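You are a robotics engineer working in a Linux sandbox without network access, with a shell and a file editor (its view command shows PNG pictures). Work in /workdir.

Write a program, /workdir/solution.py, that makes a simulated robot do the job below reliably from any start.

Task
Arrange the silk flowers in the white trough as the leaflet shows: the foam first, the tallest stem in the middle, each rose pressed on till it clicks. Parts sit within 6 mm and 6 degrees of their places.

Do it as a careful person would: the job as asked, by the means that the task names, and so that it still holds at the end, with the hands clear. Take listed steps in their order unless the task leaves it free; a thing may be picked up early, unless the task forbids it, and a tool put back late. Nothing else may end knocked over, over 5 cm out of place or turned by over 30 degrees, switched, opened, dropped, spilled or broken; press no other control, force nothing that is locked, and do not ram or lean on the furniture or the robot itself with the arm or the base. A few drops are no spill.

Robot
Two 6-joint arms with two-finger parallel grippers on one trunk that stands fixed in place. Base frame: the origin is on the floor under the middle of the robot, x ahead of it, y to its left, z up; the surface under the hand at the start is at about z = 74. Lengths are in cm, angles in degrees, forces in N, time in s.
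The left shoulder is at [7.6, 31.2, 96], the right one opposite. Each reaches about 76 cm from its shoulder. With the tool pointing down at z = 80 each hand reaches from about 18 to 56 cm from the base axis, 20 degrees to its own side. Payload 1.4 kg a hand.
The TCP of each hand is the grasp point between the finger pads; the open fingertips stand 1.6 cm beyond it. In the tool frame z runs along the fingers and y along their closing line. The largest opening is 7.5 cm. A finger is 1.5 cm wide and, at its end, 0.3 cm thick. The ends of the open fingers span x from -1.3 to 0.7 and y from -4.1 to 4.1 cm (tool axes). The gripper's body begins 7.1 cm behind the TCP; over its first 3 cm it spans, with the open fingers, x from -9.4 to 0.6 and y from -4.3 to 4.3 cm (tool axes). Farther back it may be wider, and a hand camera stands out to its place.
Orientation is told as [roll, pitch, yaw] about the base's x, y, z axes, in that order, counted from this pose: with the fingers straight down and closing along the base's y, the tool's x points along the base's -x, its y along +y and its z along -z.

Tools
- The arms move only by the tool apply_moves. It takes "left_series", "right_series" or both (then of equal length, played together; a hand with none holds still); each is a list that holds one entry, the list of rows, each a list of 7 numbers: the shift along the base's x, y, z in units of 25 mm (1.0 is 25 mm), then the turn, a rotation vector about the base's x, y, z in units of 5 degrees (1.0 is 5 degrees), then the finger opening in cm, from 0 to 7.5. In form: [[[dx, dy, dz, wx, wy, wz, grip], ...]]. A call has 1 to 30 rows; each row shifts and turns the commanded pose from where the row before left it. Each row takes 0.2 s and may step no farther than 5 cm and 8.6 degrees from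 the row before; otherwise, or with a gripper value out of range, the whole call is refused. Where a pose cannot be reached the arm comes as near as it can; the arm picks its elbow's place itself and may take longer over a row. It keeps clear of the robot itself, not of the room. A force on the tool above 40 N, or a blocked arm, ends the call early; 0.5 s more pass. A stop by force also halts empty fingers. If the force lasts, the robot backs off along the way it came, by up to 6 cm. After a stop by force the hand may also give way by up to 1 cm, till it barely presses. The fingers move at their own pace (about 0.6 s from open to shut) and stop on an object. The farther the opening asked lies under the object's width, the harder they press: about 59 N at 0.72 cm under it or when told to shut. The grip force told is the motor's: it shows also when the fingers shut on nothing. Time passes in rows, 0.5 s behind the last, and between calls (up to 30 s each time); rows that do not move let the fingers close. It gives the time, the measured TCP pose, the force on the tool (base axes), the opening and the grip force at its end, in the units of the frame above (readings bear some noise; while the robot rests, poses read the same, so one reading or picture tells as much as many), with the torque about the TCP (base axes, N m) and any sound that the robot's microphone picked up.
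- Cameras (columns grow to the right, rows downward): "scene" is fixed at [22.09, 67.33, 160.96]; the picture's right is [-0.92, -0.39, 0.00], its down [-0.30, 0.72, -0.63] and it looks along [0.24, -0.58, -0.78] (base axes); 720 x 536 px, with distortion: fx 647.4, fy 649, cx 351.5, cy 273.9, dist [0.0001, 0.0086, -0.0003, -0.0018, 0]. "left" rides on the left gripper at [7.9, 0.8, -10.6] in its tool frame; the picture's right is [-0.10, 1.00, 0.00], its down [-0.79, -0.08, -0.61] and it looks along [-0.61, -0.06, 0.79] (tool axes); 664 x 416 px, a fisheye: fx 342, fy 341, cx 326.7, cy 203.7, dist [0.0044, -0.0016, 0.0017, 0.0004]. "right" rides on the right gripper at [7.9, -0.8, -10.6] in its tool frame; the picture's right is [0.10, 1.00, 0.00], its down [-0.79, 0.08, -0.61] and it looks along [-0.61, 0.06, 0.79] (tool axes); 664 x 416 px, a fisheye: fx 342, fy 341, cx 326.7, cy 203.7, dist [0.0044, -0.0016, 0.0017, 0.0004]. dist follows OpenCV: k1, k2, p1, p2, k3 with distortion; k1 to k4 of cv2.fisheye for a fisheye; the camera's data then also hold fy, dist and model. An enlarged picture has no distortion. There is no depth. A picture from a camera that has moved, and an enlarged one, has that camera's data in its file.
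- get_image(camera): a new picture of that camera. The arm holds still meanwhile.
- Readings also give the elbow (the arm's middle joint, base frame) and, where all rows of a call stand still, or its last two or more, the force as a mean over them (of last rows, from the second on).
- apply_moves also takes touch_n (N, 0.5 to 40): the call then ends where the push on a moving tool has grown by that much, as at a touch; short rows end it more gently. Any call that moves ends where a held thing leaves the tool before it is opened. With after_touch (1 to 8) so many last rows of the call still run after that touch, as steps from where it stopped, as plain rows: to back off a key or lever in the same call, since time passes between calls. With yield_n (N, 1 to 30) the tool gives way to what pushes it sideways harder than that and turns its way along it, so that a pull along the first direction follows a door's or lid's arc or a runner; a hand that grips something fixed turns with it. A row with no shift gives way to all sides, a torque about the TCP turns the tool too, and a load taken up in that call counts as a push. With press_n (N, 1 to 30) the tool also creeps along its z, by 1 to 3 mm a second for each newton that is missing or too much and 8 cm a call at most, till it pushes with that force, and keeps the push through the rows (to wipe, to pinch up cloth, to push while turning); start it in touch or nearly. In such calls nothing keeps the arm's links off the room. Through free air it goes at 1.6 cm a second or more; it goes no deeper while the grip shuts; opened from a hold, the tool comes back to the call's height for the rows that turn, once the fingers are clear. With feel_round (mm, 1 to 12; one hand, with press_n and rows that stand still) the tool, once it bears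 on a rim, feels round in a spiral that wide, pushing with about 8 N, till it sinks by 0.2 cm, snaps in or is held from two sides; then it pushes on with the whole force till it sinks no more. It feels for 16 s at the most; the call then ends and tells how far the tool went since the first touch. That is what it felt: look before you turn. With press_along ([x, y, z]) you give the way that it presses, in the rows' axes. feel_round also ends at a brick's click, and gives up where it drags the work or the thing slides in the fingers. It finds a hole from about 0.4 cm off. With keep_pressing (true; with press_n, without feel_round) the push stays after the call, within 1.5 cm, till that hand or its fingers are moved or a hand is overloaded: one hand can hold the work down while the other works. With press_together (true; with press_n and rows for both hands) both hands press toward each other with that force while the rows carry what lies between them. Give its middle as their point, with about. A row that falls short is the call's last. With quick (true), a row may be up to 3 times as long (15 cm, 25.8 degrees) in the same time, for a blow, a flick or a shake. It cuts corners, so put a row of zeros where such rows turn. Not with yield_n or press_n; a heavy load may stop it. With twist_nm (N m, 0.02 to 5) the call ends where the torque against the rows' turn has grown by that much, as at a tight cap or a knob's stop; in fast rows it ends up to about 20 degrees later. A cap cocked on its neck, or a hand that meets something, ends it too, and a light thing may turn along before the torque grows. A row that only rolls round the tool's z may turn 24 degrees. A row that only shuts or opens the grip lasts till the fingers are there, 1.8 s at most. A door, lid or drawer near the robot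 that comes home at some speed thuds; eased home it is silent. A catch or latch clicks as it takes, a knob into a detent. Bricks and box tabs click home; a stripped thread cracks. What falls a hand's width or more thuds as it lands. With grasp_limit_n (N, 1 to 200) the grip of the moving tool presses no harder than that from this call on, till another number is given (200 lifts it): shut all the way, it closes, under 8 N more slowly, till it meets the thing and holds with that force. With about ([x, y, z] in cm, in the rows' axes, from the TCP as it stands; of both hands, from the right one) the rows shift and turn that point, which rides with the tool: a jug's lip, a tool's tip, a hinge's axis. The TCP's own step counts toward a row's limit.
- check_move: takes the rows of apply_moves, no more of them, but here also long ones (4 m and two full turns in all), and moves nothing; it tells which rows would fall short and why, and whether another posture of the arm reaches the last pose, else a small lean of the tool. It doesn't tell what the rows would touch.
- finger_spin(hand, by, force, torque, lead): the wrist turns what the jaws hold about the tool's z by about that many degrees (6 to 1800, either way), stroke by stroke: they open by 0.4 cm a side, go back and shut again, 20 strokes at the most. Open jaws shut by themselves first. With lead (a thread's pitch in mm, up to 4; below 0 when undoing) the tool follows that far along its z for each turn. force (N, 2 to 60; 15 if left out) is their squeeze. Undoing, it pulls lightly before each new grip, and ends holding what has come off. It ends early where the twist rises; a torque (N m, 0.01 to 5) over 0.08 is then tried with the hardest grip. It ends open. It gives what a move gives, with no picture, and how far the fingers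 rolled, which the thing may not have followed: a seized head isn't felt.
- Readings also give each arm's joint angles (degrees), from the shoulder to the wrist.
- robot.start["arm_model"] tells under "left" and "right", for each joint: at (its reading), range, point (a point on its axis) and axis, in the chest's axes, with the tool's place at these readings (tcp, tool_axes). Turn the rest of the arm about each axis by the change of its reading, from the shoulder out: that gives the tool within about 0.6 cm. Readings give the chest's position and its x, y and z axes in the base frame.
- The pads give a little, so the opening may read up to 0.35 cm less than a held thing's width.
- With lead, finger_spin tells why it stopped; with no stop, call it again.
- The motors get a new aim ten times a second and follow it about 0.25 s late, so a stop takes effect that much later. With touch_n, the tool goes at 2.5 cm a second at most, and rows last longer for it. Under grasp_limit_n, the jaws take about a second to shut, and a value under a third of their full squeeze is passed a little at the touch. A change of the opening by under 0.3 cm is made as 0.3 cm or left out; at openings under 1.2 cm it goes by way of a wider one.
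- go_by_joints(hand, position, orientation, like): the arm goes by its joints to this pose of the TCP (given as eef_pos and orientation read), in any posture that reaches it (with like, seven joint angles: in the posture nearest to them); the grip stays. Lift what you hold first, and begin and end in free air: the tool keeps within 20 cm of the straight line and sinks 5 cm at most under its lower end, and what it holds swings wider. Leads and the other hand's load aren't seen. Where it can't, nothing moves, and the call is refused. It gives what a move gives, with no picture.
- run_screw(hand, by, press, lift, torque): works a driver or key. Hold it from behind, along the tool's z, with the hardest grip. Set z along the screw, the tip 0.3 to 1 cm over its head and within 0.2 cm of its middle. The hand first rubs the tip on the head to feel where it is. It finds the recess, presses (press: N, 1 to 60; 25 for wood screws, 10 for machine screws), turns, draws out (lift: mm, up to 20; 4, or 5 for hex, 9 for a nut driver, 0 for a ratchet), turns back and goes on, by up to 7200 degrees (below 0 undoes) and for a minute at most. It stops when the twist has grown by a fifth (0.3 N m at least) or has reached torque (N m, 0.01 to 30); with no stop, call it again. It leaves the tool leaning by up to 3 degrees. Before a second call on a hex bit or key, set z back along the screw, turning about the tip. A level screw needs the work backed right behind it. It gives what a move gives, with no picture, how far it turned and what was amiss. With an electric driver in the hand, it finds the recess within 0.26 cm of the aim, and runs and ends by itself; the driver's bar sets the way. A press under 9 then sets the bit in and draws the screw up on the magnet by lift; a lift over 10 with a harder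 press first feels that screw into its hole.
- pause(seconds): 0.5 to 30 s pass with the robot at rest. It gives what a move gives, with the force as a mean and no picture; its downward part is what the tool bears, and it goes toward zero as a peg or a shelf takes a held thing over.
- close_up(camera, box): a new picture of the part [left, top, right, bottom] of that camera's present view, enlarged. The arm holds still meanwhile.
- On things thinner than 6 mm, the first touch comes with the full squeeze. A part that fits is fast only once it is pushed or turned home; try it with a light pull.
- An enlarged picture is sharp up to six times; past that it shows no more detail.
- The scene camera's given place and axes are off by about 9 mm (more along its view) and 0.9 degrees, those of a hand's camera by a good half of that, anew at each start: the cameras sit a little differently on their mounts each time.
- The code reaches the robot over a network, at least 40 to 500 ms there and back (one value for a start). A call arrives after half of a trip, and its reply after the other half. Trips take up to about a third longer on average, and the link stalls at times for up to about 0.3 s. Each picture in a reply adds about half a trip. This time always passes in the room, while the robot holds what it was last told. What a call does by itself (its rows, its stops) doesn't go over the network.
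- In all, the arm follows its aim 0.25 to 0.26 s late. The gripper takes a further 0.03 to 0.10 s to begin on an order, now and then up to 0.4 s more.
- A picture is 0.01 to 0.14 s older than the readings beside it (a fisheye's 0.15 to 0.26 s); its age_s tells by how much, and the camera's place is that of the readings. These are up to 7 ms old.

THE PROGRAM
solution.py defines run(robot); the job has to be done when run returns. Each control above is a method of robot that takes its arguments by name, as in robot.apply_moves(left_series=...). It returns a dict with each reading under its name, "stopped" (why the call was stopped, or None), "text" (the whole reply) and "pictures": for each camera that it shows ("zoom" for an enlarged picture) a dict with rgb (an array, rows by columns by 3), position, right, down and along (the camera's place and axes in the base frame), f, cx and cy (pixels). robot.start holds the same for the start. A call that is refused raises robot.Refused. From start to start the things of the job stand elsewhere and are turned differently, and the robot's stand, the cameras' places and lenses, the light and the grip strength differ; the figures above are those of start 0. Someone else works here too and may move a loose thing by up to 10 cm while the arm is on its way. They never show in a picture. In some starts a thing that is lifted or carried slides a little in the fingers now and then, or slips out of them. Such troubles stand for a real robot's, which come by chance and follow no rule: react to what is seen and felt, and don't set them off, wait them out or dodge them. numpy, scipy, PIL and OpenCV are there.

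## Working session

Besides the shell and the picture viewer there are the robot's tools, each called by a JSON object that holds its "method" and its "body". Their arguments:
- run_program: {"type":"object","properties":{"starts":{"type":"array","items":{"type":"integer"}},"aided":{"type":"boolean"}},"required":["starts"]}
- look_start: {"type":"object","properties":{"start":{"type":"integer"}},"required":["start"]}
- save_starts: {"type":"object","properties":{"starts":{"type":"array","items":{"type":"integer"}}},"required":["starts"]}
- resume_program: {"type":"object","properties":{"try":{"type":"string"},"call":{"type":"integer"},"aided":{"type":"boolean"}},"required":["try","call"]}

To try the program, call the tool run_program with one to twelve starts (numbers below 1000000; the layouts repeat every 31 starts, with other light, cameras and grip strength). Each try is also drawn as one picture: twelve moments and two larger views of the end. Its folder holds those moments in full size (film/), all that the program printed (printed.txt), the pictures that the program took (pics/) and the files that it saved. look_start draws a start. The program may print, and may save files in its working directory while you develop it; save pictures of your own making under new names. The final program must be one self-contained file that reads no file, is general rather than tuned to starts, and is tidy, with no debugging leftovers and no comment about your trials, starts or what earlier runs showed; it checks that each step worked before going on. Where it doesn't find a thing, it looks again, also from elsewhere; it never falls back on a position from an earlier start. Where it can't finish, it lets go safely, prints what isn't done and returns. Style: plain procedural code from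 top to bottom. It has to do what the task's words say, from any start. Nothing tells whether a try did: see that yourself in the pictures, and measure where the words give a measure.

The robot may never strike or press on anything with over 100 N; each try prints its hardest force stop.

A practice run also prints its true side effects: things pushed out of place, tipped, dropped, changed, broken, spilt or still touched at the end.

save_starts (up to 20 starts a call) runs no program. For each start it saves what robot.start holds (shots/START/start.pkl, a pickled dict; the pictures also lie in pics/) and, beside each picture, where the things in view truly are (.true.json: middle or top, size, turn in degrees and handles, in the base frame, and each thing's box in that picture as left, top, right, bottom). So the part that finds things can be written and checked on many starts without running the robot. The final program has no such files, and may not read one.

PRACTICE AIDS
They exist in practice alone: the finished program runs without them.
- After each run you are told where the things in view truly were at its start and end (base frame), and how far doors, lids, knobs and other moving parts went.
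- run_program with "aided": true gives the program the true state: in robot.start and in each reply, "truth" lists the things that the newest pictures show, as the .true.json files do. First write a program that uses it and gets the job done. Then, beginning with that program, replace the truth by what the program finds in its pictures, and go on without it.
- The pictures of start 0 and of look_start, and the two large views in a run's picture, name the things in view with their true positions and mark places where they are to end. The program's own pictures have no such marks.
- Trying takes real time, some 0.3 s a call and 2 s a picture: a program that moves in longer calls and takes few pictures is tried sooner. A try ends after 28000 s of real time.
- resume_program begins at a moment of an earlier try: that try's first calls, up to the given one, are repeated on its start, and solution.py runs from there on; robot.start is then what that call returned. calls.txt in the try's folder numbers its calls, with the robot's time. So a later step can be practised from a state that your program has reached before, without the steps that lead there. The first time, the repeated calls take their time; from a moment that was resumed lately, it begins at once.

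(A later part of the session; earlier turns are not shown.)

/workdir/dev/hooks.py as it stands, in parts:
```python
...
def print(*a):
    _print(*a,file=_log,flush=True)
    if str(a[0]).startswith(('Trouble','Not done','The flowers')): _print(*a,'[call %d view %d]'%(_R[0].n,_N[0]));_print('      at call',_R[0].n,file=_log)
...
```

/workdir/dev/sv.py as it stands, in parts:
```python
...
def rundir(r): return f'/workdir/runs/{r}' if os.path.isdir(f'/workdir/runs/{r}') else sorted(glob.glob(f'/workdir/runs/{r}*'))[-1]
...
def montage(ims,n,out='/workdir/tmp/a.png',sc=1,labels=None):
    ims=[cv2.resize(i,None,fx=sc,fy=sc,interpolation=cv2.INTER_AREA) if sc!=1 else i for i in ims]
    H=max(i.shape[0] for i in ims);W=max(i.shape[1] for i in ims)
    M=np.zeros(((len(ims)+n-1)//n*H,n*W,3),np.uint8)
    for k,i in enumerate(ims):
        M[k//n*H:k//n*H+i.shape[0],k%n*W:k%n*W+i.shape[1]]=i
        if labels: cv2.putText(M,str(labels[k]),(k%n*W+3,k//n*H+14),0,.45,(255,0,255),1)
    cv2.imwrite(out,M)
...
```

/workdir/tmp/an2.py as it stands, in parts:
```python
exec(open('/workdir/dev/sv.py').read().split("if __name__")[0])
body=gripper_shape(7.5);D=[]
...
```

```bash
cd /workdir; cat src/a_head.py src/b_shapes.py; ls runs/064_start27/pics | grep png | sed -n 150,260p | tr '\n' ' '; cat runs/064_start27/printed.txt
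```

```text
"""Arrange the silk flowers in the trough as the leaflet shows. Lengths are in cm."""
import heapq
from types import SimpleNamespace

import cv2
import numpy as np
from scipy.optimize import linear_sum_assignment
from scipy.spatial import ConvexHull
from scipy.spatial.transform import Rotation

UP = np.array([0.0, 0.0, 1.0])
TABLE = 74.0
RANDOM = np.random.default_rng(0)


# ---------------------------------------------------------------- poses (4 x 4 matrices)

def unit(v):
    return v / (np.linalg.norm(v, axis=-1, keepdims=True) + 1e-12)


def frame(position=(0, 0, 0), rotation=np.eye(3)):
    pose = np.eye(4)
    pose[:3, :3], pose[:3, 3] = rotation, position
    return pose


def turn(degrees):
    """The rotation matrix of a rotation vector."""
    return Rotation.from_rotvec(np.asarray(degrees, float), degrees=True).as_matrix()


def turn_of(rotation):
    return Rotation.from_matrix(rotation[:3, :3]).as_rotvec(degrees=True)


def turn_about(point, degrees):
    rotation = turn(degrees)
    return frame(point - rotation @ point, rotation)


def turn_between(a, b):
    """The shortest rotation vector that takes direction a to direction b."""
    axis = np.cross(a, b)
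    return unit(axis) * np.degrees(np.arctan2(np.linalg.norm(axis), a @ b))


def inverse(pose):
    return frame(-pose[:3, 3] @ pose[:3, :3], pose[:3, :3].T)


def apply(pose, points):
    return np.asarray(points, float) @ pose[:3, :3].T + pose[:3, 3]


def on_table(x, y, yaw):
    return frame((x, y, TABLE), turn((0, 0, yaw)))


def heading(v):
    return np.degrees(np.arctan2(v[1], v[0]))


def towards(azimuth):
    return np.array([np.cos(np.radians(azimuth)), np.sin(np.radians(azimuth)), 0.0])


def facing(pose):
    """The azimuth towards which the tool is turned."""
    return heading(np.cross(pose[:3, 1], UP))


def tool_pose(position, azimuth, tilt):
    """The tool with its fingers swung up by tilt from straight down, towards azimuth."""
    return frame(position, turn((0, 0, azimuth)) @ turn((0, -tilt, 0)) @ np.diag([-1.0, 1.0, -1.0]))


# ---------------------------------------------------------------- shapes (lists of convex pieces)

def piece(points, colour=None):
    """A convex piece. One with a colour is sought in pictures; any other only hides things and is in the way."""
    points = np.asarray(points, float)
    hull = ConvexHull(points)
    edges = np.array([(*np.delete(triangle, k), face, other)
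                      for face, (triangle, others) in enumerate(zip(hull.simplices, hull.neighbors))
                      for k, other in enumerate(others) if face < other])
    return SimpleNamespace(points=points, planes=hull.equations, edges=edges, colour=colour, sought=bool(colour))


def placed(pose, shape, plain=False):
    """The shape moved to a pose; a plain one is not sought."""
    moved = []
    for p in shape:
        normals = p.planes[:, :3] @ pose[:3, :3].T
        planes = np.c_[normals, p.planes[:, 3] - normals @ pose[:3, 3]]
        moved.append(SimpleNamespace(points=apply(pose, p.points), planes=planes, edges=p.edges,
                                     colour=p.colour, sought=p.sought and not plain))
    return moved


def corners(shape, pose):
    return apply(pose, np.vstack([p.points for p in shape]))


def lathe(profile, colour=None, at=(0, 0), sides=20):
    """A round piece from (radius, height) pairs."""
    angles = np.arange(sides) * 2 * np.pi / sides
    return piece([(at[0] + r * np.cos(a), at[1] + r * np.sin(a), z) for r, z in profile for a in angles], colour)


def slab(length, width, low, high, corner, colour=None, bevel=0.0):
    """An upright box with rounded corners and bevelled rims."""
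    arc = np.radians([0, 30, 60, 90])
    levels = [(bevel, low), (0, low + bevel), (0, high - bevel), (bevel, high)]
    return piece([(sx * (length / 2 - corner + (corner - inset) * np.cos(a)),
                   sy * (width / 2 - corner + (corner - inset) * np.sin(a)), z)
                  for inset, z in levels for sx in (-1, 1) for sy in (-1, 1) for a in arc], colour)


def box(xs, ys, zs, colour=None):
    return piece([(x, y, z) for x in xs for y in ys for z in zs], colour)


def stem_shape(length):
    """A stem from its foot up: shaft, knob and pin."""
    return [lathe([(0.2, 0), (0.29, 0.2), (0.29, length - 2.8)], "stem"),
            lathe([(0.29, length - 2.9), (0.63, length - 2.1), (0.63, length - 0.9)], "green"),
            lathe([(0.25, length - 0.9), (0.25, length)], sides=6)]


def rose_shape(colour):
    """A rose from its foot up: socket, sepals and bloom."""
    return [lathe([(0.58, 0), (0.625, 0.05), (0.625, 1.2)], "green"),
            lathe([(0.7, 0.95), (1.7, 1.2), (1.7, 1.8)], sides=10),
            lathe([(1.0, 1.7), (1.9, 2.9), (1.8, 3.3), (0.6, 4.0)], colour, sides=10)]


def gripper_shape(opening):
    """The hand in its tool frame, a little larger than it is."""
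    shape = [box((-9.4, 0.9), (-5, 5), (-10, -6.5)), box((-8, -0.5), (-3.5, 3.5), (-26, -10)),
             box((-1, 9.3), (-2.2, 2.2), (-13, -9.3))]
    root = [(0.7, -1, 0.9), (-3, -1, 0.7)]
    for side in (-1, 1):
        for profile in (root + [(0.7, 1.75, 0.35), (-0.6, 1.75, 0.35)],
                        root + [(0.7, -7, 3.6), (-9.4, -7, 3.6), (-9.4, -5.3, 2)]):
            shape.append(piece([(x, side * (opening / 2 + y), z) for x, z, thick in profile for y in (-0.05, thick)]))
    return shape


def fingertips_shape(opening):
    """The exact ends of the fingers in the tool frame; a plain block hides their cut."""
    profile = [(0.6, 1.6, 0.27), (-0.47, 1.6, 0.27), (0.6, -0.9, 0.72), (-2.67, -0.9, 0.45)]
    shape = []
    for side in (-1, 1):
        shape.append(piece([(x, side * (opening / 2 + y), z) for x, z, thick in profile for y in (0, thick)], "dark"))
        shape.append(box((-6, 0.9), (side * (opening / 2 - 1), side * (opening / 2 + 2)), (-4, -0.7)))
    return shape


SOCKET = rose_shape(None)

FOAM_WIDTH, FOAM_HEIGHT, DEPTH = 5.4, 6.62, 3.55
HOLES = (-13.2, -9.2, -4.6, 0.0, 4.6, 9.2, 13.2)
FOAM = [slab(29.2, FOAM_WIDTH, 0, FOAM_HEIGHT, 0.4, "foam")] + [
    lathe([(0.825, FOAM_HEIGHT), (0.825, FOAM_HEIGHT + 0.02)], "white", (x, 0), 12) for x in HOLES]

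RIM, FLOOR = 5.7, 0.67
TROUGH = [slab(30.8, 7.0, 0, RIM, 0.8, "white", 0.29)] + [
    box((-14.6, 14.6), (side * 3.5, side * 3.52), (z - 0.11, z + 0.11), "stripe")
    for side in (-1, 1) for z in (1.27, 4.48)]

SPRIG_LENGTH = 12.9
LEAVES = lathe([(0.6, 6.4), (2.0, 7.0), (1.7, 9.5), (0.9, SPRIG_LENGTH)], "foam", sides=8)
SPRIG = [lathe([(0.2, 0), (0.265, 0.2), (0.265, 7.0)], "stem")] + placed(np.eye(4), [LEAVES], plain=True)

SEAT = 1.3
TUBES = ((7.5, 4.5), (0, 4.5), (-7.5, 4.5), (3.75, -0.5), (-3.75, -0.5), (7.5, -5.5), (-7.5, -5.5))
STEM_STAND = [slab(20, 15.6, 0, 1.2, 0.2, "wood", 0.13)] + [
    lathe([(1.05, 1.2), (1.05, 4.15)], "wood", at) for at in TUBES]

CUPS = ((-3.5, -3.5), (3.5, -3.5), (-7, 4), (0, 4), (7, 4))
ROSE_STAND = [slab(20, 14, 0, 1.2, 0.2, "wood", 0.13)] + [
    lathe([(1.28, 1.2), (1.28, 2.1)], "wood", at) for at in CUPS]


Trouble: the white rose is not in the hand.
Trouble: the white rose is not in the hand.
Trouble: the white rose is not in the hand.
Trouble: the white rose is not in the hand.
Trouble: the white rose is not in the hand.
Trouble: the white rose is not in the hand.
Not done: white rose, white rose, pink rose, check of the roses, leaf sprig, leaf sprig, check of the roses.
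```

```bash
cd /workdir; ls runs/064_start27/pics | wc -l;  ls runs/064_start27/pics | grep -v json | grep -v zoom | tr '\n' ' '; cat dev/sv.py | head -80
```

```text
228
000_left.png 000_right.png 000_scene.png 006_left.png 009_left.png 015_right.png 018_right.png 022_left.png 028_right.png 034_left.png 039_left.png 113_left.png 177_left.png 241_left.png 302_left.png 366_left.png 424_right.png 428_right.png 440_left.png 518_right.png 522_right.png 533_left.png 630_right.png 634_right.png 648_left.png 654_right.png 658_right.png 672_left.png 677_right.png 681_right.png 695_left.png 700_right.png 704_right.png 719_left.png 724_right.png 728_right.png 742_left.png 748_right.png 752_right.png import sys,pickle,glob,time,os
for _f in sorted(glob.glob('/workdir/src/[a-z]_*.py')): exec(compile(open(_f).read(),_f,'exec'))
np.set_printoptions(precision=2,suppress=True,linewidth=200)
def load(f): return pickle.load(open(f,'rb'))
def rundir(r): return f'/workdir/runs/{r}' if os.path.isdir(f'/workdir/runs/{r}') else sorted(glob.glob(f'/workdir/runs/{r}*'))[-1]
def getv(r,n):
    v=SimpleNamespace(**load(f'{rundir(r)}/v{n:03d}.pkl'));v.rgb=cv2.imdecode(v.rgb,1).astype(np.float32)/v.white;return v
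def getf(r,name):
    f=SimpleNamespace(**load(f'{rundir(r)}/f{name}.pkl'));f.views=[getv(r,n) for n in f.ns]
    for v,p,h in zip(f.views,f.poses,f.hands): v.pose=p;v.cover=h
    for q in f.shape+sum(f.hands,[]): q.sought=getattr(q,'sought',bool(q.colour))
    return f
def overlay(v,shapes,sc=1,im=None):
    if im is None: im=cv2.resize(np.clip(v.rgb[:,:,::-1]*1.15,0,255).astype(np.uint8),None,fx=sc,fy=sc,interpolation=cv2.INTER_CUBIC)
    for sh in shapes:
        e=find_edges(v,sh,4)
        for u,s,c in zip(project(v,e.points),e.shift,e.clear):
            cv2.circle(im,tuple(int(round(x*16)) for x in (u+.5)*sc-.5),20,(0,255,255) if c>.5 and abs(s)<2 else (0,0,255),-1,cv2.LINE_AA,4)
    return im
def montage(ims,n,out='/workdir/tmp/a.png',sc=1,labels=None):
    ims=[cv2.resize(i,None,fx=sc,fy=sc,interpolation=cv2.INTER_AREA) if sc!=1 else i for i in ims]
    H=max(i.shape[0] for i in ims);W=max(i.shape[1] for i in ims)
    M=np.zeros(((len(ims)+n-1)//n*H,n*W,3),np.uint8)
    for k,i in enumerate(ims):
        M[k//n*H:k//n*H+i.shape[0],k%n*W:k%n*W+i.shape[1]]=i
        if labels: cv2.putText(M,str(labels[k]),(k%n*W+3,k//n*H+14),0,.45,(255,0,255),1)
    cv2.imwrite(out,M)
def shown(r,n):
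    v=getv(r,n);sh={}
    for f in sorted(glob.glob(f'{rundir(r)}/f[0-9]*.pkl')):
        if not 0<=int(os.path.basename(f)[1:4])-n<8: continue
        f=load(f)
        if n in f['ns']:
            i=f['ns'].index(n);key=(len(f['shape']),f['shape'][0].colour)
            if key not in sh or f['q']>sh[key][0]['q']: sh[key]=(f,i)
    im=np.clip(v.rgb[:,:,::-1]*1.15,0,255).astype(np.uint8)
    for f,i in sh.values():
        v.pose=f['poses'][i];v.cover=f['hands'][i];im=overlay(v,[placed(f['pose'],f['shape'])],im=im)
    return im[::-1,::-1].copy()
if __name__=='__main__':
    ns=[int(a) for a in sys.argv[4:]]
    montage([shown(sys.argv[1],n) for n in ns],int(sys.argv[2]),sc=float(sys.argv[3]),labels=ns)
```

```bash
cd /workdir; cat > dev/pm.py <<'E'
# pm.py cols scale RUN name name ... : montage of the raw pictures
exec(open('/workdir/dev/sv.py').read().split("if __name__")[0])
r=rundir(sys.argv[3].replace('/','_start'))
ims=[cv2.imread(glob.glob(f'{r}/pics/{int(n):03d}_*.png')[0]) for n in sys.argv[4:]]
montage(ims,int(sys.argv[1]),sc=float(sys.argv[2]),labels=sys.argv[4:])
E
python3 dev/pm.py 2 1.2 064/27 424 428 518 522 630 634
```

```text
(no output)
```

View /workdir/tmp/a.png

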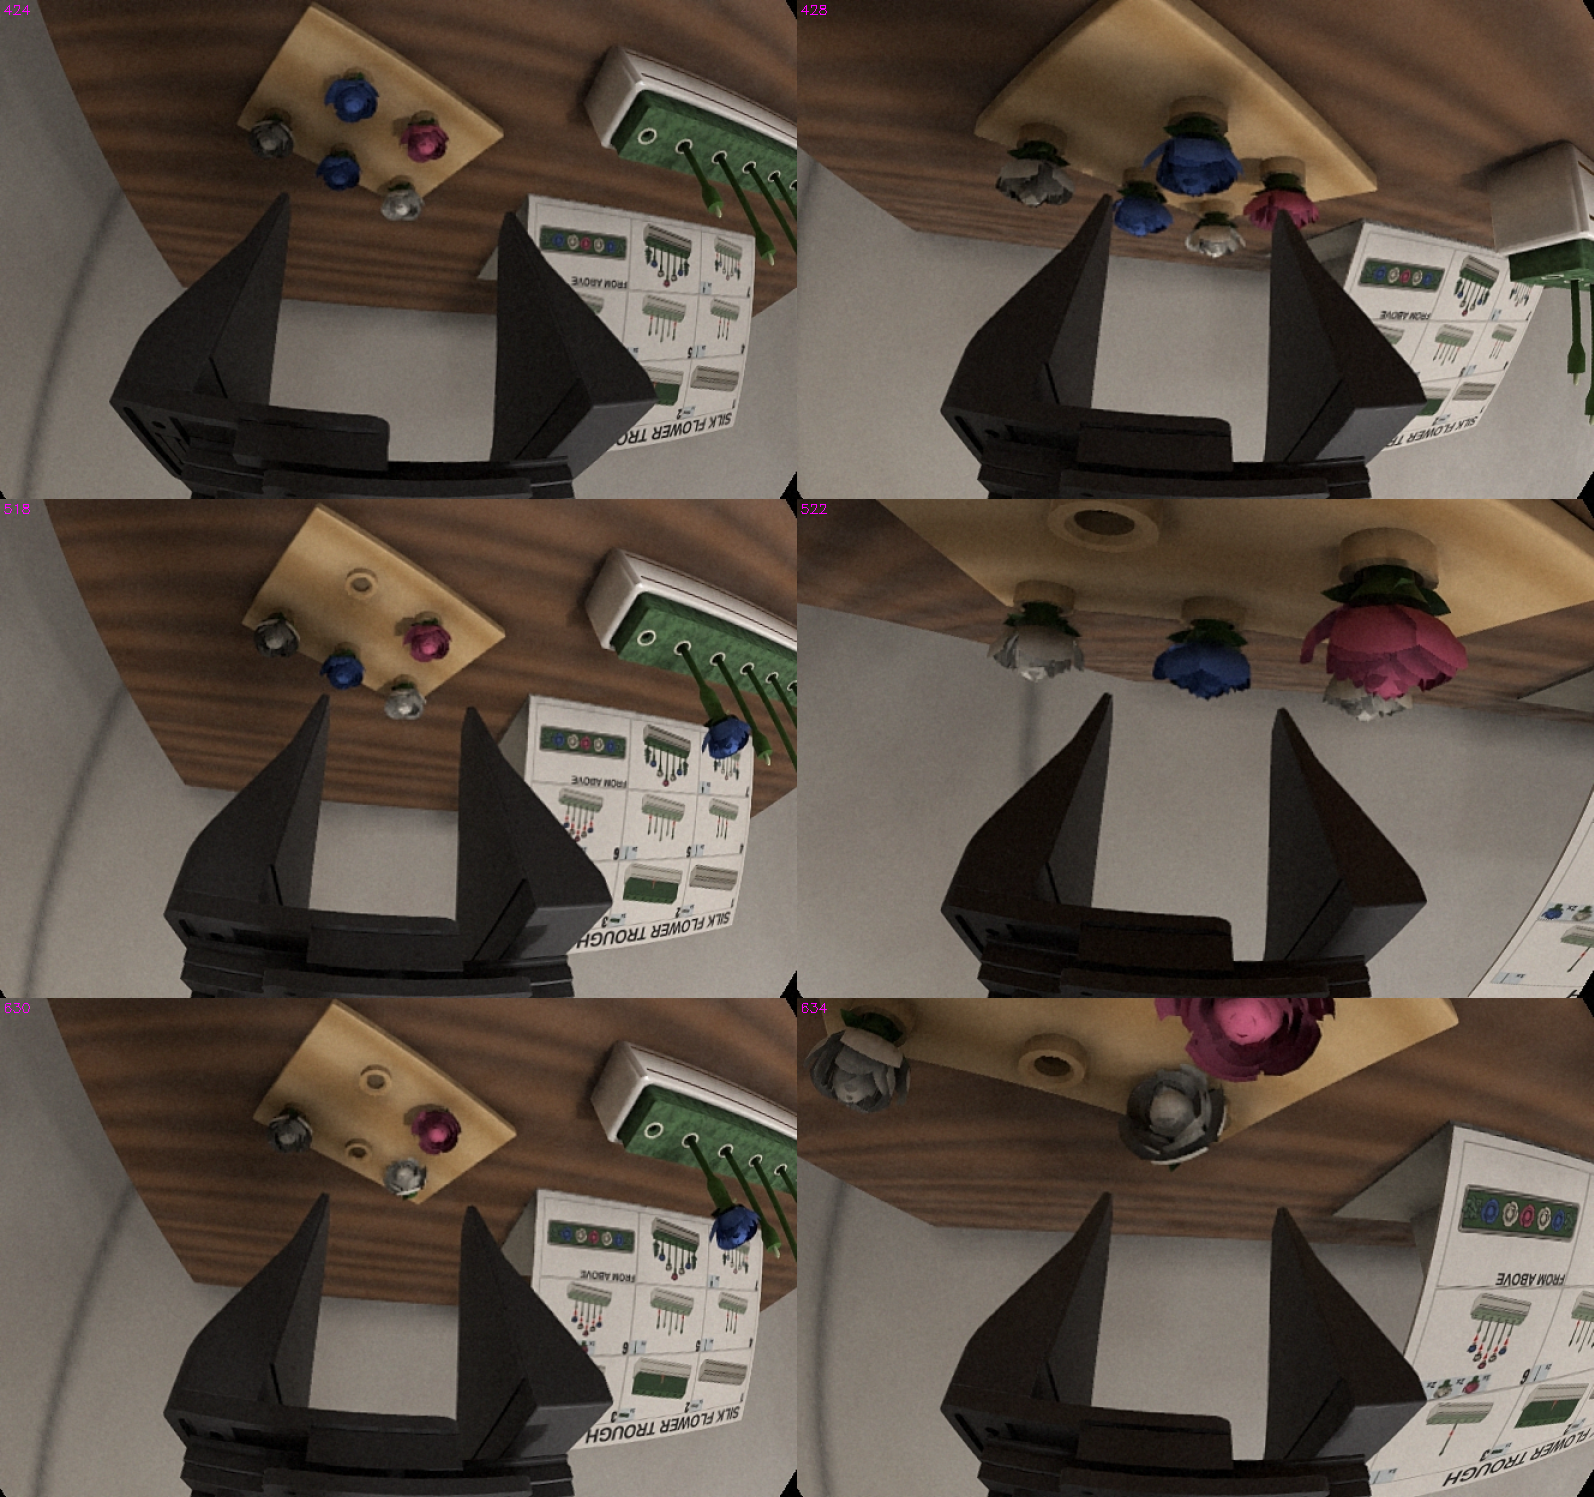

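```bash
cd /workdir; cat > solution.py <<'E'
def run(robot):
    for k in ('right_eef_pos','right_orientation','right_force','right_width','right_joint angles'):
        print(k, robot.start.get(k))
    r = robot.get_image(camera='right')
    r = robot.get_image(camera='scene')
    for t in r.get('truth', []):
        if 'rose' in str(t.get('name', t)): print(t)
E
```

```text
(no output)
```

{"method": "resume_program", "body": {"try": "064_start27", "call": 479, "aided": true}}

```text
start 27: the program ran to its end; ended at 589 s after 2 calls; force stops 0; side effects: sf head4 is still touched; picture: runs/065_start27/film.png
truly, at the start (base frame, cm): white trough middle [49.7, 4.1, 76.9], turned -90.0 degrees; foam block middle [37.1, -0.1, 77.3], turned -90.0 degrees; short stem middle [45.8, 42.7, 80.7], turned -65.0 degrees; medium stem middle [48.6, 48.1, 82.5], turned -66.0 degrees; tall stem middle [55.3, 34.6, 84.3], turned -66.0 degrees; medium stem middle [52.1, 41.4, 82.5], turned -66.0 degrees; short stem middle [48.9, 35.8, 80.7], turned -65.0 degrees; leaf sprig middle [39.7, 44.2, 81.8], turned -65.0 degrees; leaf sprig middle [46.0, 30.6, 81.8], turned -65.0 degrees; blue silk rose middle [53.4, -30.9, 77.4], turned -121.0 degrees; white silk rose middle [58.1, -37.8, 77.4], turned -121.0 degrees; pink silk rose middle [57.0, -24.9, 77.4], turned -121.0 degrees; white silk rose middle [65.3, -25.8, 77.4], turned -121.0 degrees; blue silk rose middle [61.7, -31.8, 77.4], turned -121.0 degrees; stem stand middle [47.8, 39.5, 76.1], turned -65.0 degrees; flower head stand middle [58.2, -29.7, 75.1], turned -121.0 degrees
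truly, at the end (base frame, cm): white trough middle [49.7, 4.1, 76.9], turned -90.0 degrees; foam block middle [49.8, 4.2, 78.0], turned -90.0 degrees; short stem middle [49.8, 13.3, 83.1], turned -98.0 degrees; medium stem middle [49.8, 8.7, 84.9], turned -113.0 degrees; tall stem middle [49.8, 4.4, 86.7], turned -99.0 degrees; medium stem middle [49.8, -0.5, 84.9], turned -66.0 degrees; short stem middle [49.9, -5.0, 83.1], turned -43.0 degrees; leaf sprig middle [39.7, 44.2, 81.8], turned -65.0 degrees; leaf sprig middle [46.0, 30.6, 81.8], turned -65.0 degrees; blue silk rose middle [49.8, -5.0, 89.6], turned -83.0 degrees; white silk rose middle [57.8, -37.1, 77.4], turned -118.0 degrees; pink silk rose middle [56.6, -24.6, 77.5], turned -121.0 degrees; white silk rose middle [63.6, -26.4, 77.2], turned -80.0 degrees; blue silk rose middle [61.5, -31.6, 81.6], turned -124.0 degrees; flower head stand middle [58.3, -29.1, 75.1], turned -123.0 degrees; stem stand middle [47.8, 39.5, 76.1], turned -65.0 degrees
right_eef_pos [61.32, -31.52, 83.02]
right_orientation [0.4, -57.0, -30.6]
right_force [-0.3, 0.2, -0.8]
right_width 3.72
right_joint angles [5.4, 42.0, 0.0, 99.1, -12.5, 119.1, 21.4]
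{'name': 'blue silk rose', 'centre': [49.8, -5.0, 89.6], 'size': [3.9, 3.9, 4.1], 'yaw': -83.0, 'tilt': 0, 'foot_top_z': [87.6, 91.7]}
{'name': 'white silk rose', 'centre': [57.8, -37.1, 77.4], 'size': [3.9, 3.9, 4.1], 'yaw': -118.0, 'tilt': 0, 'foot_top_z': [75.3, 79.4]}
{'name': 'pink silk rose', 'centre': [56.6, -24.6, 77.5], 'size': [3.9, 3.9, 4.1], 'yaw': -121.0, 'tilt': 26, 'foot_top_z': [74.5, 80.4]}
{'name': 'white silk rose', 'centre': [63.6, -26.4, 77.2], 'size': [3.9, 3.9, 4.1], 'yaw': -80.0, 'tilt': 86, 'foot_top_z': [74.4, 80.0]}
{'name': 'blue silk rose', 'centre': [61.5, -31.6, 81.6], 'size': [3.9, 3.9, 4.1], 'yaw': -124.0, 'tilt': 15, 'foot_top_z': [79.0, 84.2]}
```

```bash
cd /workdir; cat solution.py | head -12; ls runs | tail -3
```

```text
def run(robot):
    for k in ('right_eef_pos','right_orientation','right_force','right_width','right_joint angles'):
        print(k, robot.start.get(k))
    r = robot.get_image(camera='right')
    r = robot.get_image(camera='scene')
    for t in r.get('truth', []):
        if 'rose' in str(t.get('name', t)): print(t)
064_start29
064_start30
065_start27
```

{"method": "resume_program", "body": {"try": "064_start27", "call": 475, "aided": true}}

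```text
start 27: the program ran to its end; ended at 583 s after 2 calls; force stops 0; side effects: none; picture: runs/066_start27/film.png
truly, at the start (base frame, cm): white trough middle [49.7, 4.1, 76.9], turned -90.0 degrees; foam block middle [37.1, -0.1, 77.3], turned -90.0 degrees; short stem middle [45.8, 42.7, 80.7], turned -65.0 degrees; medium stem middle [48.6, 48.1, 82.5], turned -66.0 degrees; tall stem middle [55.3, 34.6, 84.3], turned -66.0 degrees; medium stem middle [52.1, 41.4, 82.5], turned -66.0 degrees; short stem middle [48.9, 35.8, 80.7], turned -65.0 degrees; leaf sprig middle [39.7, 44.2, 81.8], turned -65.0 degrees; leaf sprig middle [46.0, 30.6, 81.8], turned -65.0 degrees; blue silk rose middle [53.4, -30.9, 77.4], turned -121.0 degrees; white silk rose middle [58.1, -37.8, 77.4], turned -121.0 degrees; pink silk rose middle [57.0, -24.9, 77.4], turned -121.0 degrees; white silk rose middle [65.3, -25.8, 77.4], turned -121.0 degrees; blue silk rose middle [61.7, -31.8, 77.4], turned -121.0 degrees; stem stand middle [47.8, 39.5, 76.1], turned -65.0 degrees; flower head stand middle [58.2, -29.7, 75.1], turned -121.0 degrees
truly, at the end (base frame, cm): white trough middle [49.7, 4.1, 76.9], turned -90.0 degrees; foam block middle [49.8, 4.2, 78.0], turned -90.0 degrees; short stem middle [49.8, 13.3, 83.1], turned -98.0 degrees; medium stem middle [49.8, 8.7, 84.9], turned -113.0 degrees; tall stem middle [49.8, 4.4, 86.7], turned -99.0 degrees; medium stem middle [49.8, -0.5, 84.9], turned -66.0 degrees; short stem middle [49.9, -5.0, 83.1], turned -43.0 degrees; leaf sprig middle [39.7, 44.2, 81.8], turned -65.0 degrees; leaf sprig middle [46.0, 30.6, 81.8], turned -65.0 degrees; blue silk rose middle [49.8, -5.0, 89.6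], turned -83.0 degrees; white silk rose middle [58.0, -37.7, 77.4], turned -121.0 degrees; pink silk rose middle [57.0, -24.9, 77.4], turned -121.0 degrees; white silk rose middle [65.2, -25.8, 77.4], turned -121.0 degrees; blue silk rose middle [61.6, -31.8, 77.4], turned -121.0 degrees; flower head stand middle [58.2, -29.7, 75.1], turned -121.0 degrees; stem stand middle [47.8, 39.5, 76.1], turned -65.0 degrees
right_eef_pos [61.17, -31.32, 78.82]
right_orientation [0.0, -57.5, -31.1]
right_force [-1.4, 0.3, 0.3]
right_width 5.68
right_joint angles [5.9, 47.9, 0.0, 100.1, -19.5, 120.5, 22.0]
{'name': 'blue silk rose', 'centre': [49.8, -5.0, 89.6], 'size': [3.9, 3.9, 4.1], 'yaw': -83.0, 'tilt': 0, 'foot_top_z': [87.6, 91.7]}
{'name': 'white silk rose', 'centre': [58.0, -37.7, 77.4], 'size': [3.9, 3.9, 4.1], 'yaw': -121.0, 'tilt': 0, 'foot_top_z': [75.3, 79.4]}
{'name': 'pink silk rose', 'centre': [57.0, -24.9, 77.4], 'size': [3.9, 3.9, 4.1], 'yaw': -121.0, 'tilt': 0, 'foot_top_z': [75.3, 79.4]}
{'name': 'white silk rose', 'centre': [65.2, -25.8, 77.4], 'size': [3.9, 3.9, 4.1], 'yaw': -121.0, 'tilt': 0, 'foot_top_z': [75.3, 79.4]}
{'name': 'blue silk rose', 'centre': [61.6, -31.8, 77.4], 'size': [3.9, 3.9, 4.1], 'yaw': -121.0, 'tilt': 0, 'foot_top_z': [75.3, 79.4]}
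```

{"method": "resume_program", "body": {"try": "064_start27", "call": 478, "aided": true}}

```text
start 27: the program ran to its end; ended at 587 s after 2 calls; force stops 0; side effects: sf head4 is still touched; picture: runs/067_start27/film.png
truly, at the start (base frame, cm): white trough middle [49.7, 4.1, 76.9], turned -90.0 degrees; foam block middle [37.1, -0.1, 77.3], turned -90.0 degrees; short stem middle [45.8, 42.7, 80.7], turned -65.0 degrees; medium stem middle [48.6, 48.1, 82.5], turned -66.0 degrees; tall stem middle [55.3, 34.6, 84.3], turned -66.0 degrees; medium stem middle [52.1, 41.4, 82.5], turned -66.0 degrees; short stem middle [48.9, 35.8, 80.7], turned -65.0 degrees; leaf sprig middle [39.7, 44.2, 81.8], turned -65.0 degrees; leaf sprig middle [46.0, 30.6, 81.8], turned -65.0 degrees; blue silk rose middle [53.4, -30.9, 77.4], turned -121.0 degrees; white silk rose middle [58.1, -37.8, 77.4], turned -121.0 degrees; pink silk rose middle [57.0, -24.9, 77.4], turned -121.0 degrees; white silk rose middle [65.3, -25.8, 77.4], turned -121.0 degrees; blue silk rose middle [61.7, -31.8, 77.4], turned -121.0 degrees; stem stand middle [47.8, 39.5, 76.1], turned -65.0 degrees; flower head stand middle [58.2, -29.7, 75.1], turned -121.0 degrees
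truly, at the end (base frame, cm): white trough middle [49.7, 4.1, 76.9], turned -90.0 degrees; foam block middle [49.8, 4.2, 78.0], turned -90.0 degrees; short stem middle [49.8, 13.3, 83.1], turned -98.0 degrees; medium stem middle [49.8, 8.7, 84.9], turned -113.0 degrees; tall stem middle [49.8, 4.4, 86.7], turned -99.0 degrees; medium stem middle [49.8, -0.5, 84.9], turned -66.0 degrees; short stem middle [49.9, -5.0, 83.1], turned -43.0 degrees; leaf sprig middle [39.7, 44.2, 81.8], turned -65.0 degrees; leaf sprig middle [46.0, 30.6, 81.8], turned -65.0 degrees; blue silk rose middle [49.8, -5.0, 89.6], turned -83.0 degrees; white silk rose middle [57.8, -37.1, 77.4], turned -118.0 degrees; pink silk rose middle [56.6, -24.6, 77.5], turned -121.0 degrees; white silk rose middle [63.6, -26.4, 77.2], turned -80.0 degrees; blue silk rose middle [61.9, -31.6, 77.8], turned -124.0 degrees; flower head stand middle [58.3, -29.1, 75.1], turned -123.0 degrees; stem stand middle [47.8, 39.5, 76.1], turned -65.0 degrees
right_eef_pos [61.69, -31.49, 79.13]
right_orientation [1.4, -57.8, -31.4]
right_force [1.2, 0.2, 0.6]
right_width 3.72
right_joint angles [5.4, 47.9, 0.0, 99.6, -19.9, 119.2, 21.4]
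{'name': 'blue silk rose', 'centre': [49.8, -5.0, 89.6], 'size': [3.9, 3.9, 4.1], 'yaw': -83.0, 'tilt': 0, 'foot_top_z': [87.6, 91.7]}
{'name': 'white silk rose', 'centre': [57.8, -37.1, 77.4], 'size': [3.9, 3.9, 4.1], 'yaw': -118.0, 'tilt': 0, 'foot_top_z': [75.3, 79.4]}
{'name': 'pink silk rose', 'centre': [56.6, -24.6, 77.5], 'size': [3.9, 3.9, 4.1], 'yaw': -121.0, 'tilt': 26, 'foot_top_z': [74.5, 80.4]}
{'name': 'white silk rose', 'centre': [63.6, -26.4, 77.2], 'size': [3.9, 3.9, 4.1], 'yaw': -80.0, 'tilt': 86, 'foot_top_z': [74.4, 80.0]}
{'name': 'blue silk rose', 'centre': [61.9, -31.6, 77.8], 'size': [3.9, 3.9, 4.1], 'yaw': -124.0, 'tilt': 14, 'foot_top_z': [75.2, 80.4]}
```

```bash
cd /workdir; cat > solution.py <<'E'
def tell(r,robot):
    print([r.get(k) for k in ('right_eef_pos','right_orientation','right_force','right_width','right_gripper_force','heard')])
    r = robot.get_image(camera='right')
    r = robot.get_image(camera='scene')
    for t in r.get('truth', []):
        if ('rose' in t['name'] or 'head' in t['name']) and t['centre'][1]<-15: print('   ',t['name'],t['centre'],t.get('yaw'),t.get('tilt'))
def run(robot):
    tell(robot.start,robot)
    for k in range(2):
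        r=robot.apply_moves(right_series=[[[0,0,0,0,0,0,0]]*4],grasp_limit_n=200)
        tell(r,robot)
E
```

```text
(no output)
```

{"method": "resume_program", "body": {"try": "064_start27", "call": 476, "aided": true}}

```text
start 27: the program ran to its end; ended at 587 s after 8 calls; force stops 0; side effects: sf head4 is still touched; picture: runs/068_start27/film.png
truly, at the start (base frame, cm): white trough middle [49.7, 4.1, 76.9], turned -90.0 degrees; foam block middle [37.1, -0.1, 77.3], turned -90.0 degrees; short stem middle [45.8, 42.7, 80.7], turned -65.0 degrees; medium stem middle [48.6, 48.1, 82.5], turned -66.0 degrees; tall stem middle [55.3, 34.6, 84.3], turned -66.0 degrees; medium stem middle [52.1, 41.4, 82.5], turned -66.0 degrees; short stem middle [48.9, 35.8, 80.7], turned -65.0 degrees; leaf sprig middle [39.7, 44.2, 81.8], turned -65.0 degrees; leaf sprig middle [46.0, 30.6, 81.8], turned -65.0 degrees; blue silk rose middle [53.4, -30.9, 77.4], turned -121.0 degrees; white silk rose middle [58.1, -37.8, 77.4], turned -121.0 degrees; pink silk rose middle [57.0, -24.9, 77.4], turned -121.0 degrees; white silk rose middle [65.3, -25.8, 77.4], turned -121.0 degrees; blue silk rose middle [61.7, -31.8, 77.4], turned -121.0 degrees; stem stand middle [47.8, 39.5, 76.1], turned -65.0 degrees; flower head stand middle [58.2, -29.7, 75.1], turned -121.0 degrees
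truly, at the end (base frame, cm): white trough middle [49.7, 4.1, 76.9], turned -90.0 degrees; foam block middle [49.8, 4.2, 78.0], turned -90.0 degrees; short stem middle [49.8, 13.3, 83.1], turned -98.0 degrees; medium stem middle [49.8, 8.7, 84.9], turned -113.0 degrees; tall stem middle [49.8, 4.4, 86.7], turned -99.0 degrees; medium stem middle [49.8, -0.5, 84.9], turned -66.0 degrees; short stem middle [49.9, -5.0, 83.1], turned -43.0 degrees; leaf sprig middle [39.7, 44.2, 81.8], turned -65.0 degrees; leaf sprig middle [46.0, 30.6, 81.8], turned -65.0 degrees; blue silk rose middle [49.8, -5.0, 89.6], turned -83.0 degrees; white silk rose middle [58.2, -37.6, 77.4], turned -121.0 degrees; pink silk rose middle [57.1, -24.8, 77.4], turned -121.0 degrees; white silk rose middle [65.3, -25.6, 77.4], turned -121.0 degrees; blue silk rose middle [61.8, -31.7, 77.4], turned -125.0 degrees; flower head stand middle [58.3, -29.6, 75.1], turned -121.0 degrees; stem stand middle [47.8, 39.5, 76.1], turned -65.0 degrees
[[61.46, -31.46, 78.98], [0.9, -57.4, -30.9], [0.3, 0.7, -0.2], 5.68, 0.1, None]
    white silk rose [58.0, -37.7, 77.4] -121.0 0
    pink silk rose [57.0, -24.9, 77.4] -121.0 0
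    white silk rose [65.2, -25.8, 77.4] -121.0 0
    blue silk rose [61.6, -31.8, 77.4] -121.0 0
    flower head stand [58.2, -29.7, 75.1] -121.0 0
[[61.55, -31.47, 79.02], [0.9, -57.5, -31.0], [-1.3, 0.0, 0.2], 3.7, 54.3, None]
    white silk rose [58.2, -37.6, 77.4] -121.0 0
    pink silk rose [57.1, -24.8, 77.4] -121.0 0
    white silk rose [65.3, -25.6, 77.4] -121.0 0
    blue silk rose [61.8, -31.7, 77.4] -125.0 3
    flower head stand [58.3, -29.6, 75.1] -121.0 0
[[61.55, -31.47, 79.02], [0.9, -57.5, -31.0], [-0.1, -0.4, 0.2], 3.7, 53.7, None]
    white silk rose [58.2, -37.6, 77.4] -121.0 0
    pink silk rose [57.1, -24.8, 77.4] -121.0 0
    white silk rose [65.3, -25.6, 77.4] -121.0 0
    blue silk rose [61.8, -31.7, 77.4] -125.0 3
    flower head stand [58.3, -29.6, 75.1] -121.0 0
```

```bash
cd /workdir; cat > tmp/jolt.py <<'E'
import numpy as np
MODE='hard'
def state(robot):
    r = robot.get_image(camera='scene')
    out={}
    for t in r.get('truth', []):
        if ('rose' in t['name'] or 'head' in t['name']) and t['centre'][1]<-15:
            out.setdefault(t['name'].split()[0],[]).append((*t['centre'],t.get('yaw'),t.get('tilt')))
    return out
def run(robot):
    rng=np.random.default_rng(1)
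    s=state(robot); r=robot.start
    off=np.array(r['right_eef_pos'])-s['blue'][0][:3]
    z0=r['right_eef_pos'][2]
    for k in range(30):
        d=rng.uniform(-1,1,3)*(0.4,0.4,0.25)
        goal=np.array(s['blue'][0][:3])+off+d; goal[2]=z0+d[2]
        for _ in range(4):
            e=(goal-r['right_eef_pos'])/2.5
            r=robot.apply_moves(right_series=[[[*map(float,e),0,0,0,5.66],[0,0,0,0,0,0,5.66]]])
        before=s
        for f in {'hard':(200,),'soft':(5,200)}[MODE]:
            w=9
            while abs(w-r['right_width'])>.05:
                w=r['right_width']
                r=robot.apply_moves(right_series=[[[0,0,0,0,0,0,0]]*4],grasp_limit_n=f)
        s=state(robot)
        print(k,np.round(d,2),r['right_width'],'stand',np.round(np.subtract(s['flower'][0],before['flower'][0]),1),'tilts',{n:[v[4] for v in s[n]] for n in s},'z',s['blue'][0][2])
        r=robot.apply_moves(right_series=[[[0,0,0,0,0,0,5.66]]*3])
        s=state(robot)
        if s['blue'][0][4]>30: break
E
cp tmp/jolt.py solution.py
```

```text
(no output)
```

{"method": "resume_program", "body": {"try": "064_start27", "call": 476, "aided": true}}

```text
start 27: the program ran to its end; ended at 840 s after 271 calls; force stops 0; side effects: none; picture: runs/069_start27/film.png
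truly, at the start (base frame, cm): white trough middle [49.7, 4.1, 76.9], turned -90.0 degrees; foam block middle [37.1, -0.1, 77.3], turned -90.0 degrees; short stem middle [45.8, 42.7, 80.7], turned -65.0 degrees; medium stem middle [48.6, 48.1, 82.5], turned -66.0 degrees; tall stem middle [55.3, 34.6, 84.3], turned -66.0 degrees; medium stem middle [52.1, 41.4, 82.5], turned -66.0 degrees; short stem middle [48.9, 35.8, 80.7], turned -65.0 degrees; leaf sprig middle [39.7, 44.2, 81.8], turned -65.0 degrees; leaf sprig middle [46.0, 30.6, 81.8], turned -65.0 degrees; blue silk rose middle [53.4, -30.9, 77.4], turned -121.0 degrees; white silk rose middle [58.1, -37.8, 77.4], turned -121.0 degrees; pink silk rose middle [57.0, -24.9, 77.4], turned -121.0 degrees; white silk rose middle [65.3, -25.8, 77.4], turned -121.0 degrees; blue silk rose middle [61.7, -31.8, 77.4], turned -121.0 degrees; stem stand middle [47.8, 39.5, 76.1], turned -65.0 degrees; flower head stand middle [58.2, -29.7, 75.1], turned -121.0 degrees
truly, at the end (base frame, cm): white trough middle [49.7, 4.1, 76.9], turned -90.0 degrees; foam block middle [49.8, 4.2, 78.0], turned -90.0 degrees; short stem middle [49.8, 13.3, 83.1], turned -98.0 degrees; medium stem middle [49.8, 8.7, 84.9], turned -113.0 degrees; tall stem middle [49.8, 4.4, 86.7], turned -99.0 degrees; medium stem middle [49.8, -0.5, 84.9], turned -66.0 degrees; short stem middle [49.9, -5.0, 83.1], turned -43.0 degrees; leaf sprig middle [39.7, 44.2, 81.8], turned -65.0 degrees; leaf sprig middle [46.0, 30.6, 81.8], turned -65.0 degrees; blue silk rose middle [49.8, -5.0, 89.6], turned -83.0 degrees; white silk rose middle [58.0, -37.7, 77.4], turned -121.0 degrees; pink silk rose middle [57.0, -24.9, 77.4], turned -121.0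 degrees; white silk rose middle [65.2, -25.7, 77.4], turned -121.0 degrees; blue silk rose middle [61.6, -31.8, 77.4], turned -122.0 degrees; flower head stand middle [58.2, -29.7, 75.1], turned -121.0 degrees; stem stand middle [47.8, 39.5, 76.1], turned -65.0 degrees
 0], 'pink': [0], 'blue': [0], 'flower': [0]} z 77.4
10 [ 0.01 -0.31  0.06] 3.7 stand [0. 0. 0. 0. 0.] tilts {'white': [0, 0], 'pink': [0], 'blue': [2], 'flower': [0]} z 77.4
11 [0.22 0.09 0.21] 3.77 stand [0. 0. 0. 0. 0.] tilts {'white': [0, 0], 'pink': [0], 'blue': [6], 'flower': [0]} z 77.5
12 [-0.37  0.02 -0.02] 3.72 stand [0. 0. 0. 0. 0.] tilts {'white': [0, 0], 'pink': [0], 'blue': [0], 'flower': [0]} z 77.4
13 [-0.35  0.11  0.18] 3.72 stand [0. 0. 0. 0. 0.] tilts {'white': [0, 0], 'pink': [0], 'blue': [0], 'flower': [0]} z 77.5
14 [ 0.07 -0.19  0.17] 3.7 stand [0. 0. 0. 0. 0.] tilts {'white': [0, 0], 'pink': [0], 'blue': [0], 'flower': [0]} z 77.4
15 [0.01 0.01 0.13] 3.7 stand [0. 0. 0. 0. 0.] tilts {'white': [0, 0], 'pink': [0], 'blue': [1], 'flower': [0]} z 77.4
16 [-0.28  0.26  0.09] 3.72 stand [0. 0. 0. 0. 0.] tilts {'white': [0, 0], 'pink': [0], 'blue': [4], 'flower': [0]} z 77.6
17 [ 0.23 -0.25  0.15] 3.67 stand [0. 0. 0. 0. 0.] tilts {'white': [0, 0], 'pink': [0], 'blue': [0], 'flower': [0]} z 77.4
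18 [-0.25 -0.33  0.18] 3.7 stand [0. 0. 0. 0. 0.] tilts {'white': [0, 0], 'pink': [0], 'blue': [3], 'flower': [0]} z 77.4
19 [ 0.29  0.3  -0.01] 3.74 stand [0. 0. 0. 0. 0.] tilts {'white': [0, 0], 'pink': [0], 'blue': [8], 'flower': [0]} z 77.5
20 [-0.18 -0.39  0.07] 3.71 stand [0. 0. 0. 0. 0.] tilts {'white': [0, 0], 'pink': [0], 'blue': [2], 'flower': [0]} z 77.4
21 [ 0.18  0.27 -0.11] 3.7 stand [0. 0. 0. 0. 0.] tilts {'white': [0, 0], 'pink': [0], 'blue': [2], 'flower': [0]} z 77.4
22 [-0.23  0.11  0.15] 3.74 stand [0. 0. 0. 0. 0.] tilts {'white': [0, 0], 'pink': [0], 'blue': [0], 'flower': [0]} z 77.5
23 [ 0.37 -0.28 -0.01] 3.67 stand [0. 0. 0. 0. 0.] tilts {'white': [0, 0], 'pink': [0], 'blue': [1], 'flower': [0]} z 77.4
24 [ 0.32 -0.06  0.04] 3.68 stand [0. 0. 0. 0. 0.] tilts {'white': [0, 0], 'pink': [0], 'blue': [0], 'flower': [0]} z 77.4
25 [-0.38  0.14  0.21] 3.74 stand [0. 0. 0. 0. 0.] tilts {'white': [0, 0], 'pink': [0], 'blue': [0], 'flower': [0]} z 77.5
26 [0.26 0.31 0.08] 3.79 stand [0. 0. 0. 0. 0.] tilts {'white': [0, 0], 'pink': [0], 'blue': [10], 'flower': [0]} z 77.5
27 [-0.2   0.21 -0.14] 3.72 stand [0. 0. 0. 0. 0.] tilts {'white': [0, 0], 'pink': [0], 'blue': [2], 'flower': [0]} z 77.5
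28 [ 0.27 -0.35  0.16] 3.68 stand [0. 0. 0. 0. 0.] tilts {'white': [0, 0], 'pink': [0], 'blue': [0], 'flower': [0]} z 77.4
29 [-0.27 -0.1  -0.09] 3.72 stand [0. 0. 0. 0. 0.] tilts {'white': [0, 0], 'pink': [0], 'blue': [0], 'flower': [0]} z 77.4
```

```bash
cd /workdir; head -12 runs/069_start27/printed.txt; cat > solution.py <<'E'
def tell(r,robot):
    print([r.get(k) for k in ('time_s','right_eef_pos','right_orientation','right_force','right_width','right_gripper_force','heard')])
    r = robot.get_image(camera='right')
    r = robot.get_image(camera='scene')
    for t in r.get('truth', []):
        if ('rose' in t['name'] or 'head' in t['name']) and t['centre'][1]<-15: print('   ',t['name'],t['centre'],t.get('yaw'),t.get('tilt'))
def run(robot):
    for k in range(2):
        r=robot.apply_moves(right_series=[[[0,0,0,0,0,0,0]]*4],grasp_limit_n=200)
        print(r['text'])
        tell(r,robot)
E
```

```text
0 [ 0.01  0.36 -0.18] 3.77 stand [0. 0. 0. 0. 0.] tilts {'white': [0, 0], 'pink': [0], 'blue': [6], 'flower': [0]} z 77.5
1 [ 0.36 -0.15 -0.04] 3.68 stand [0. 0. 0. 0. 0.] tilts {'white': [0, 0], 'pink': [0], 'blue': [0], 'flower': [0]} z 77.4
2 [ 0.26 -0.07  0.02] 3.68 stand [0. 0. 0. 0. 0.] tilts {'white': [0, 0], 'pink': [0], 'blue': [0], 'flower': [0]} z 77.4
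3 [-0.38  0.2   0.02] 3.74 stand [0. 0. 0. 0. 0.] tilts {'white': [0, 0], 'pink': [0], 'blue': [0], 'flower': [0]} z 77.5
4 [-0.14  0.23 -0.1 ] 3.72 stand [0. 0. 0. 0. 0.] tilts {'white': [0, 0], 'pink': [0], 'blue': [3], 'flower': [0]} z 77.4
5 [-0.04 -0.29 -0.05] 3.7 stand [0. 0. 0. 0. 0.] tilts {'white': [0, 0], 'pink': [0], 'blue': [1], 'flower': [0]} z 77.4
6 [-0.24 -0.19  0.13] 3.72 stand [0. 0. 0. 0. 0.] tilts {'white': [0, 0], 'pink': [0], 'blue': [2], 'flower': [0]} z 77.5
7 [-0.18 -0.01  0.24] 3.72 stand [0. 0. 0. 0. 0.] tilts {'white': [0, 0], 'pink': [0], 'blue': [0], 'flower': [0]} z 77.4
8 [0.37 0.18 0.02] 3.71 stand [0. 0. 0. 0. 0.] tilts {'white': [0, 0], 'pink': [0], 'blue': [5], 'flower': [0]} z 77.4
9 [-0.18 -0.27  0.23] 3.72 stand [0. 0. 0. 0. 0.] tilts {'white': [0, 0], 'pink': [0], 'blue': [0], 'flower': [0]} z 77.4
10 [ 0.01 -0.31  0.06] 3.7 stand [0. 0. 0. 0. 0.] tilts {'white': [0, 0], 'pink': [0], 'blue': [2], 'flower': [0]} z 77.4
11 [0.22 0.09 0.21] 3.77 stand [0. 0. 0. 0. 0.] tilts {'white': [0, 0], 'pink': [0], 'blue': [6], 'flower': [0]} z 77.5
```

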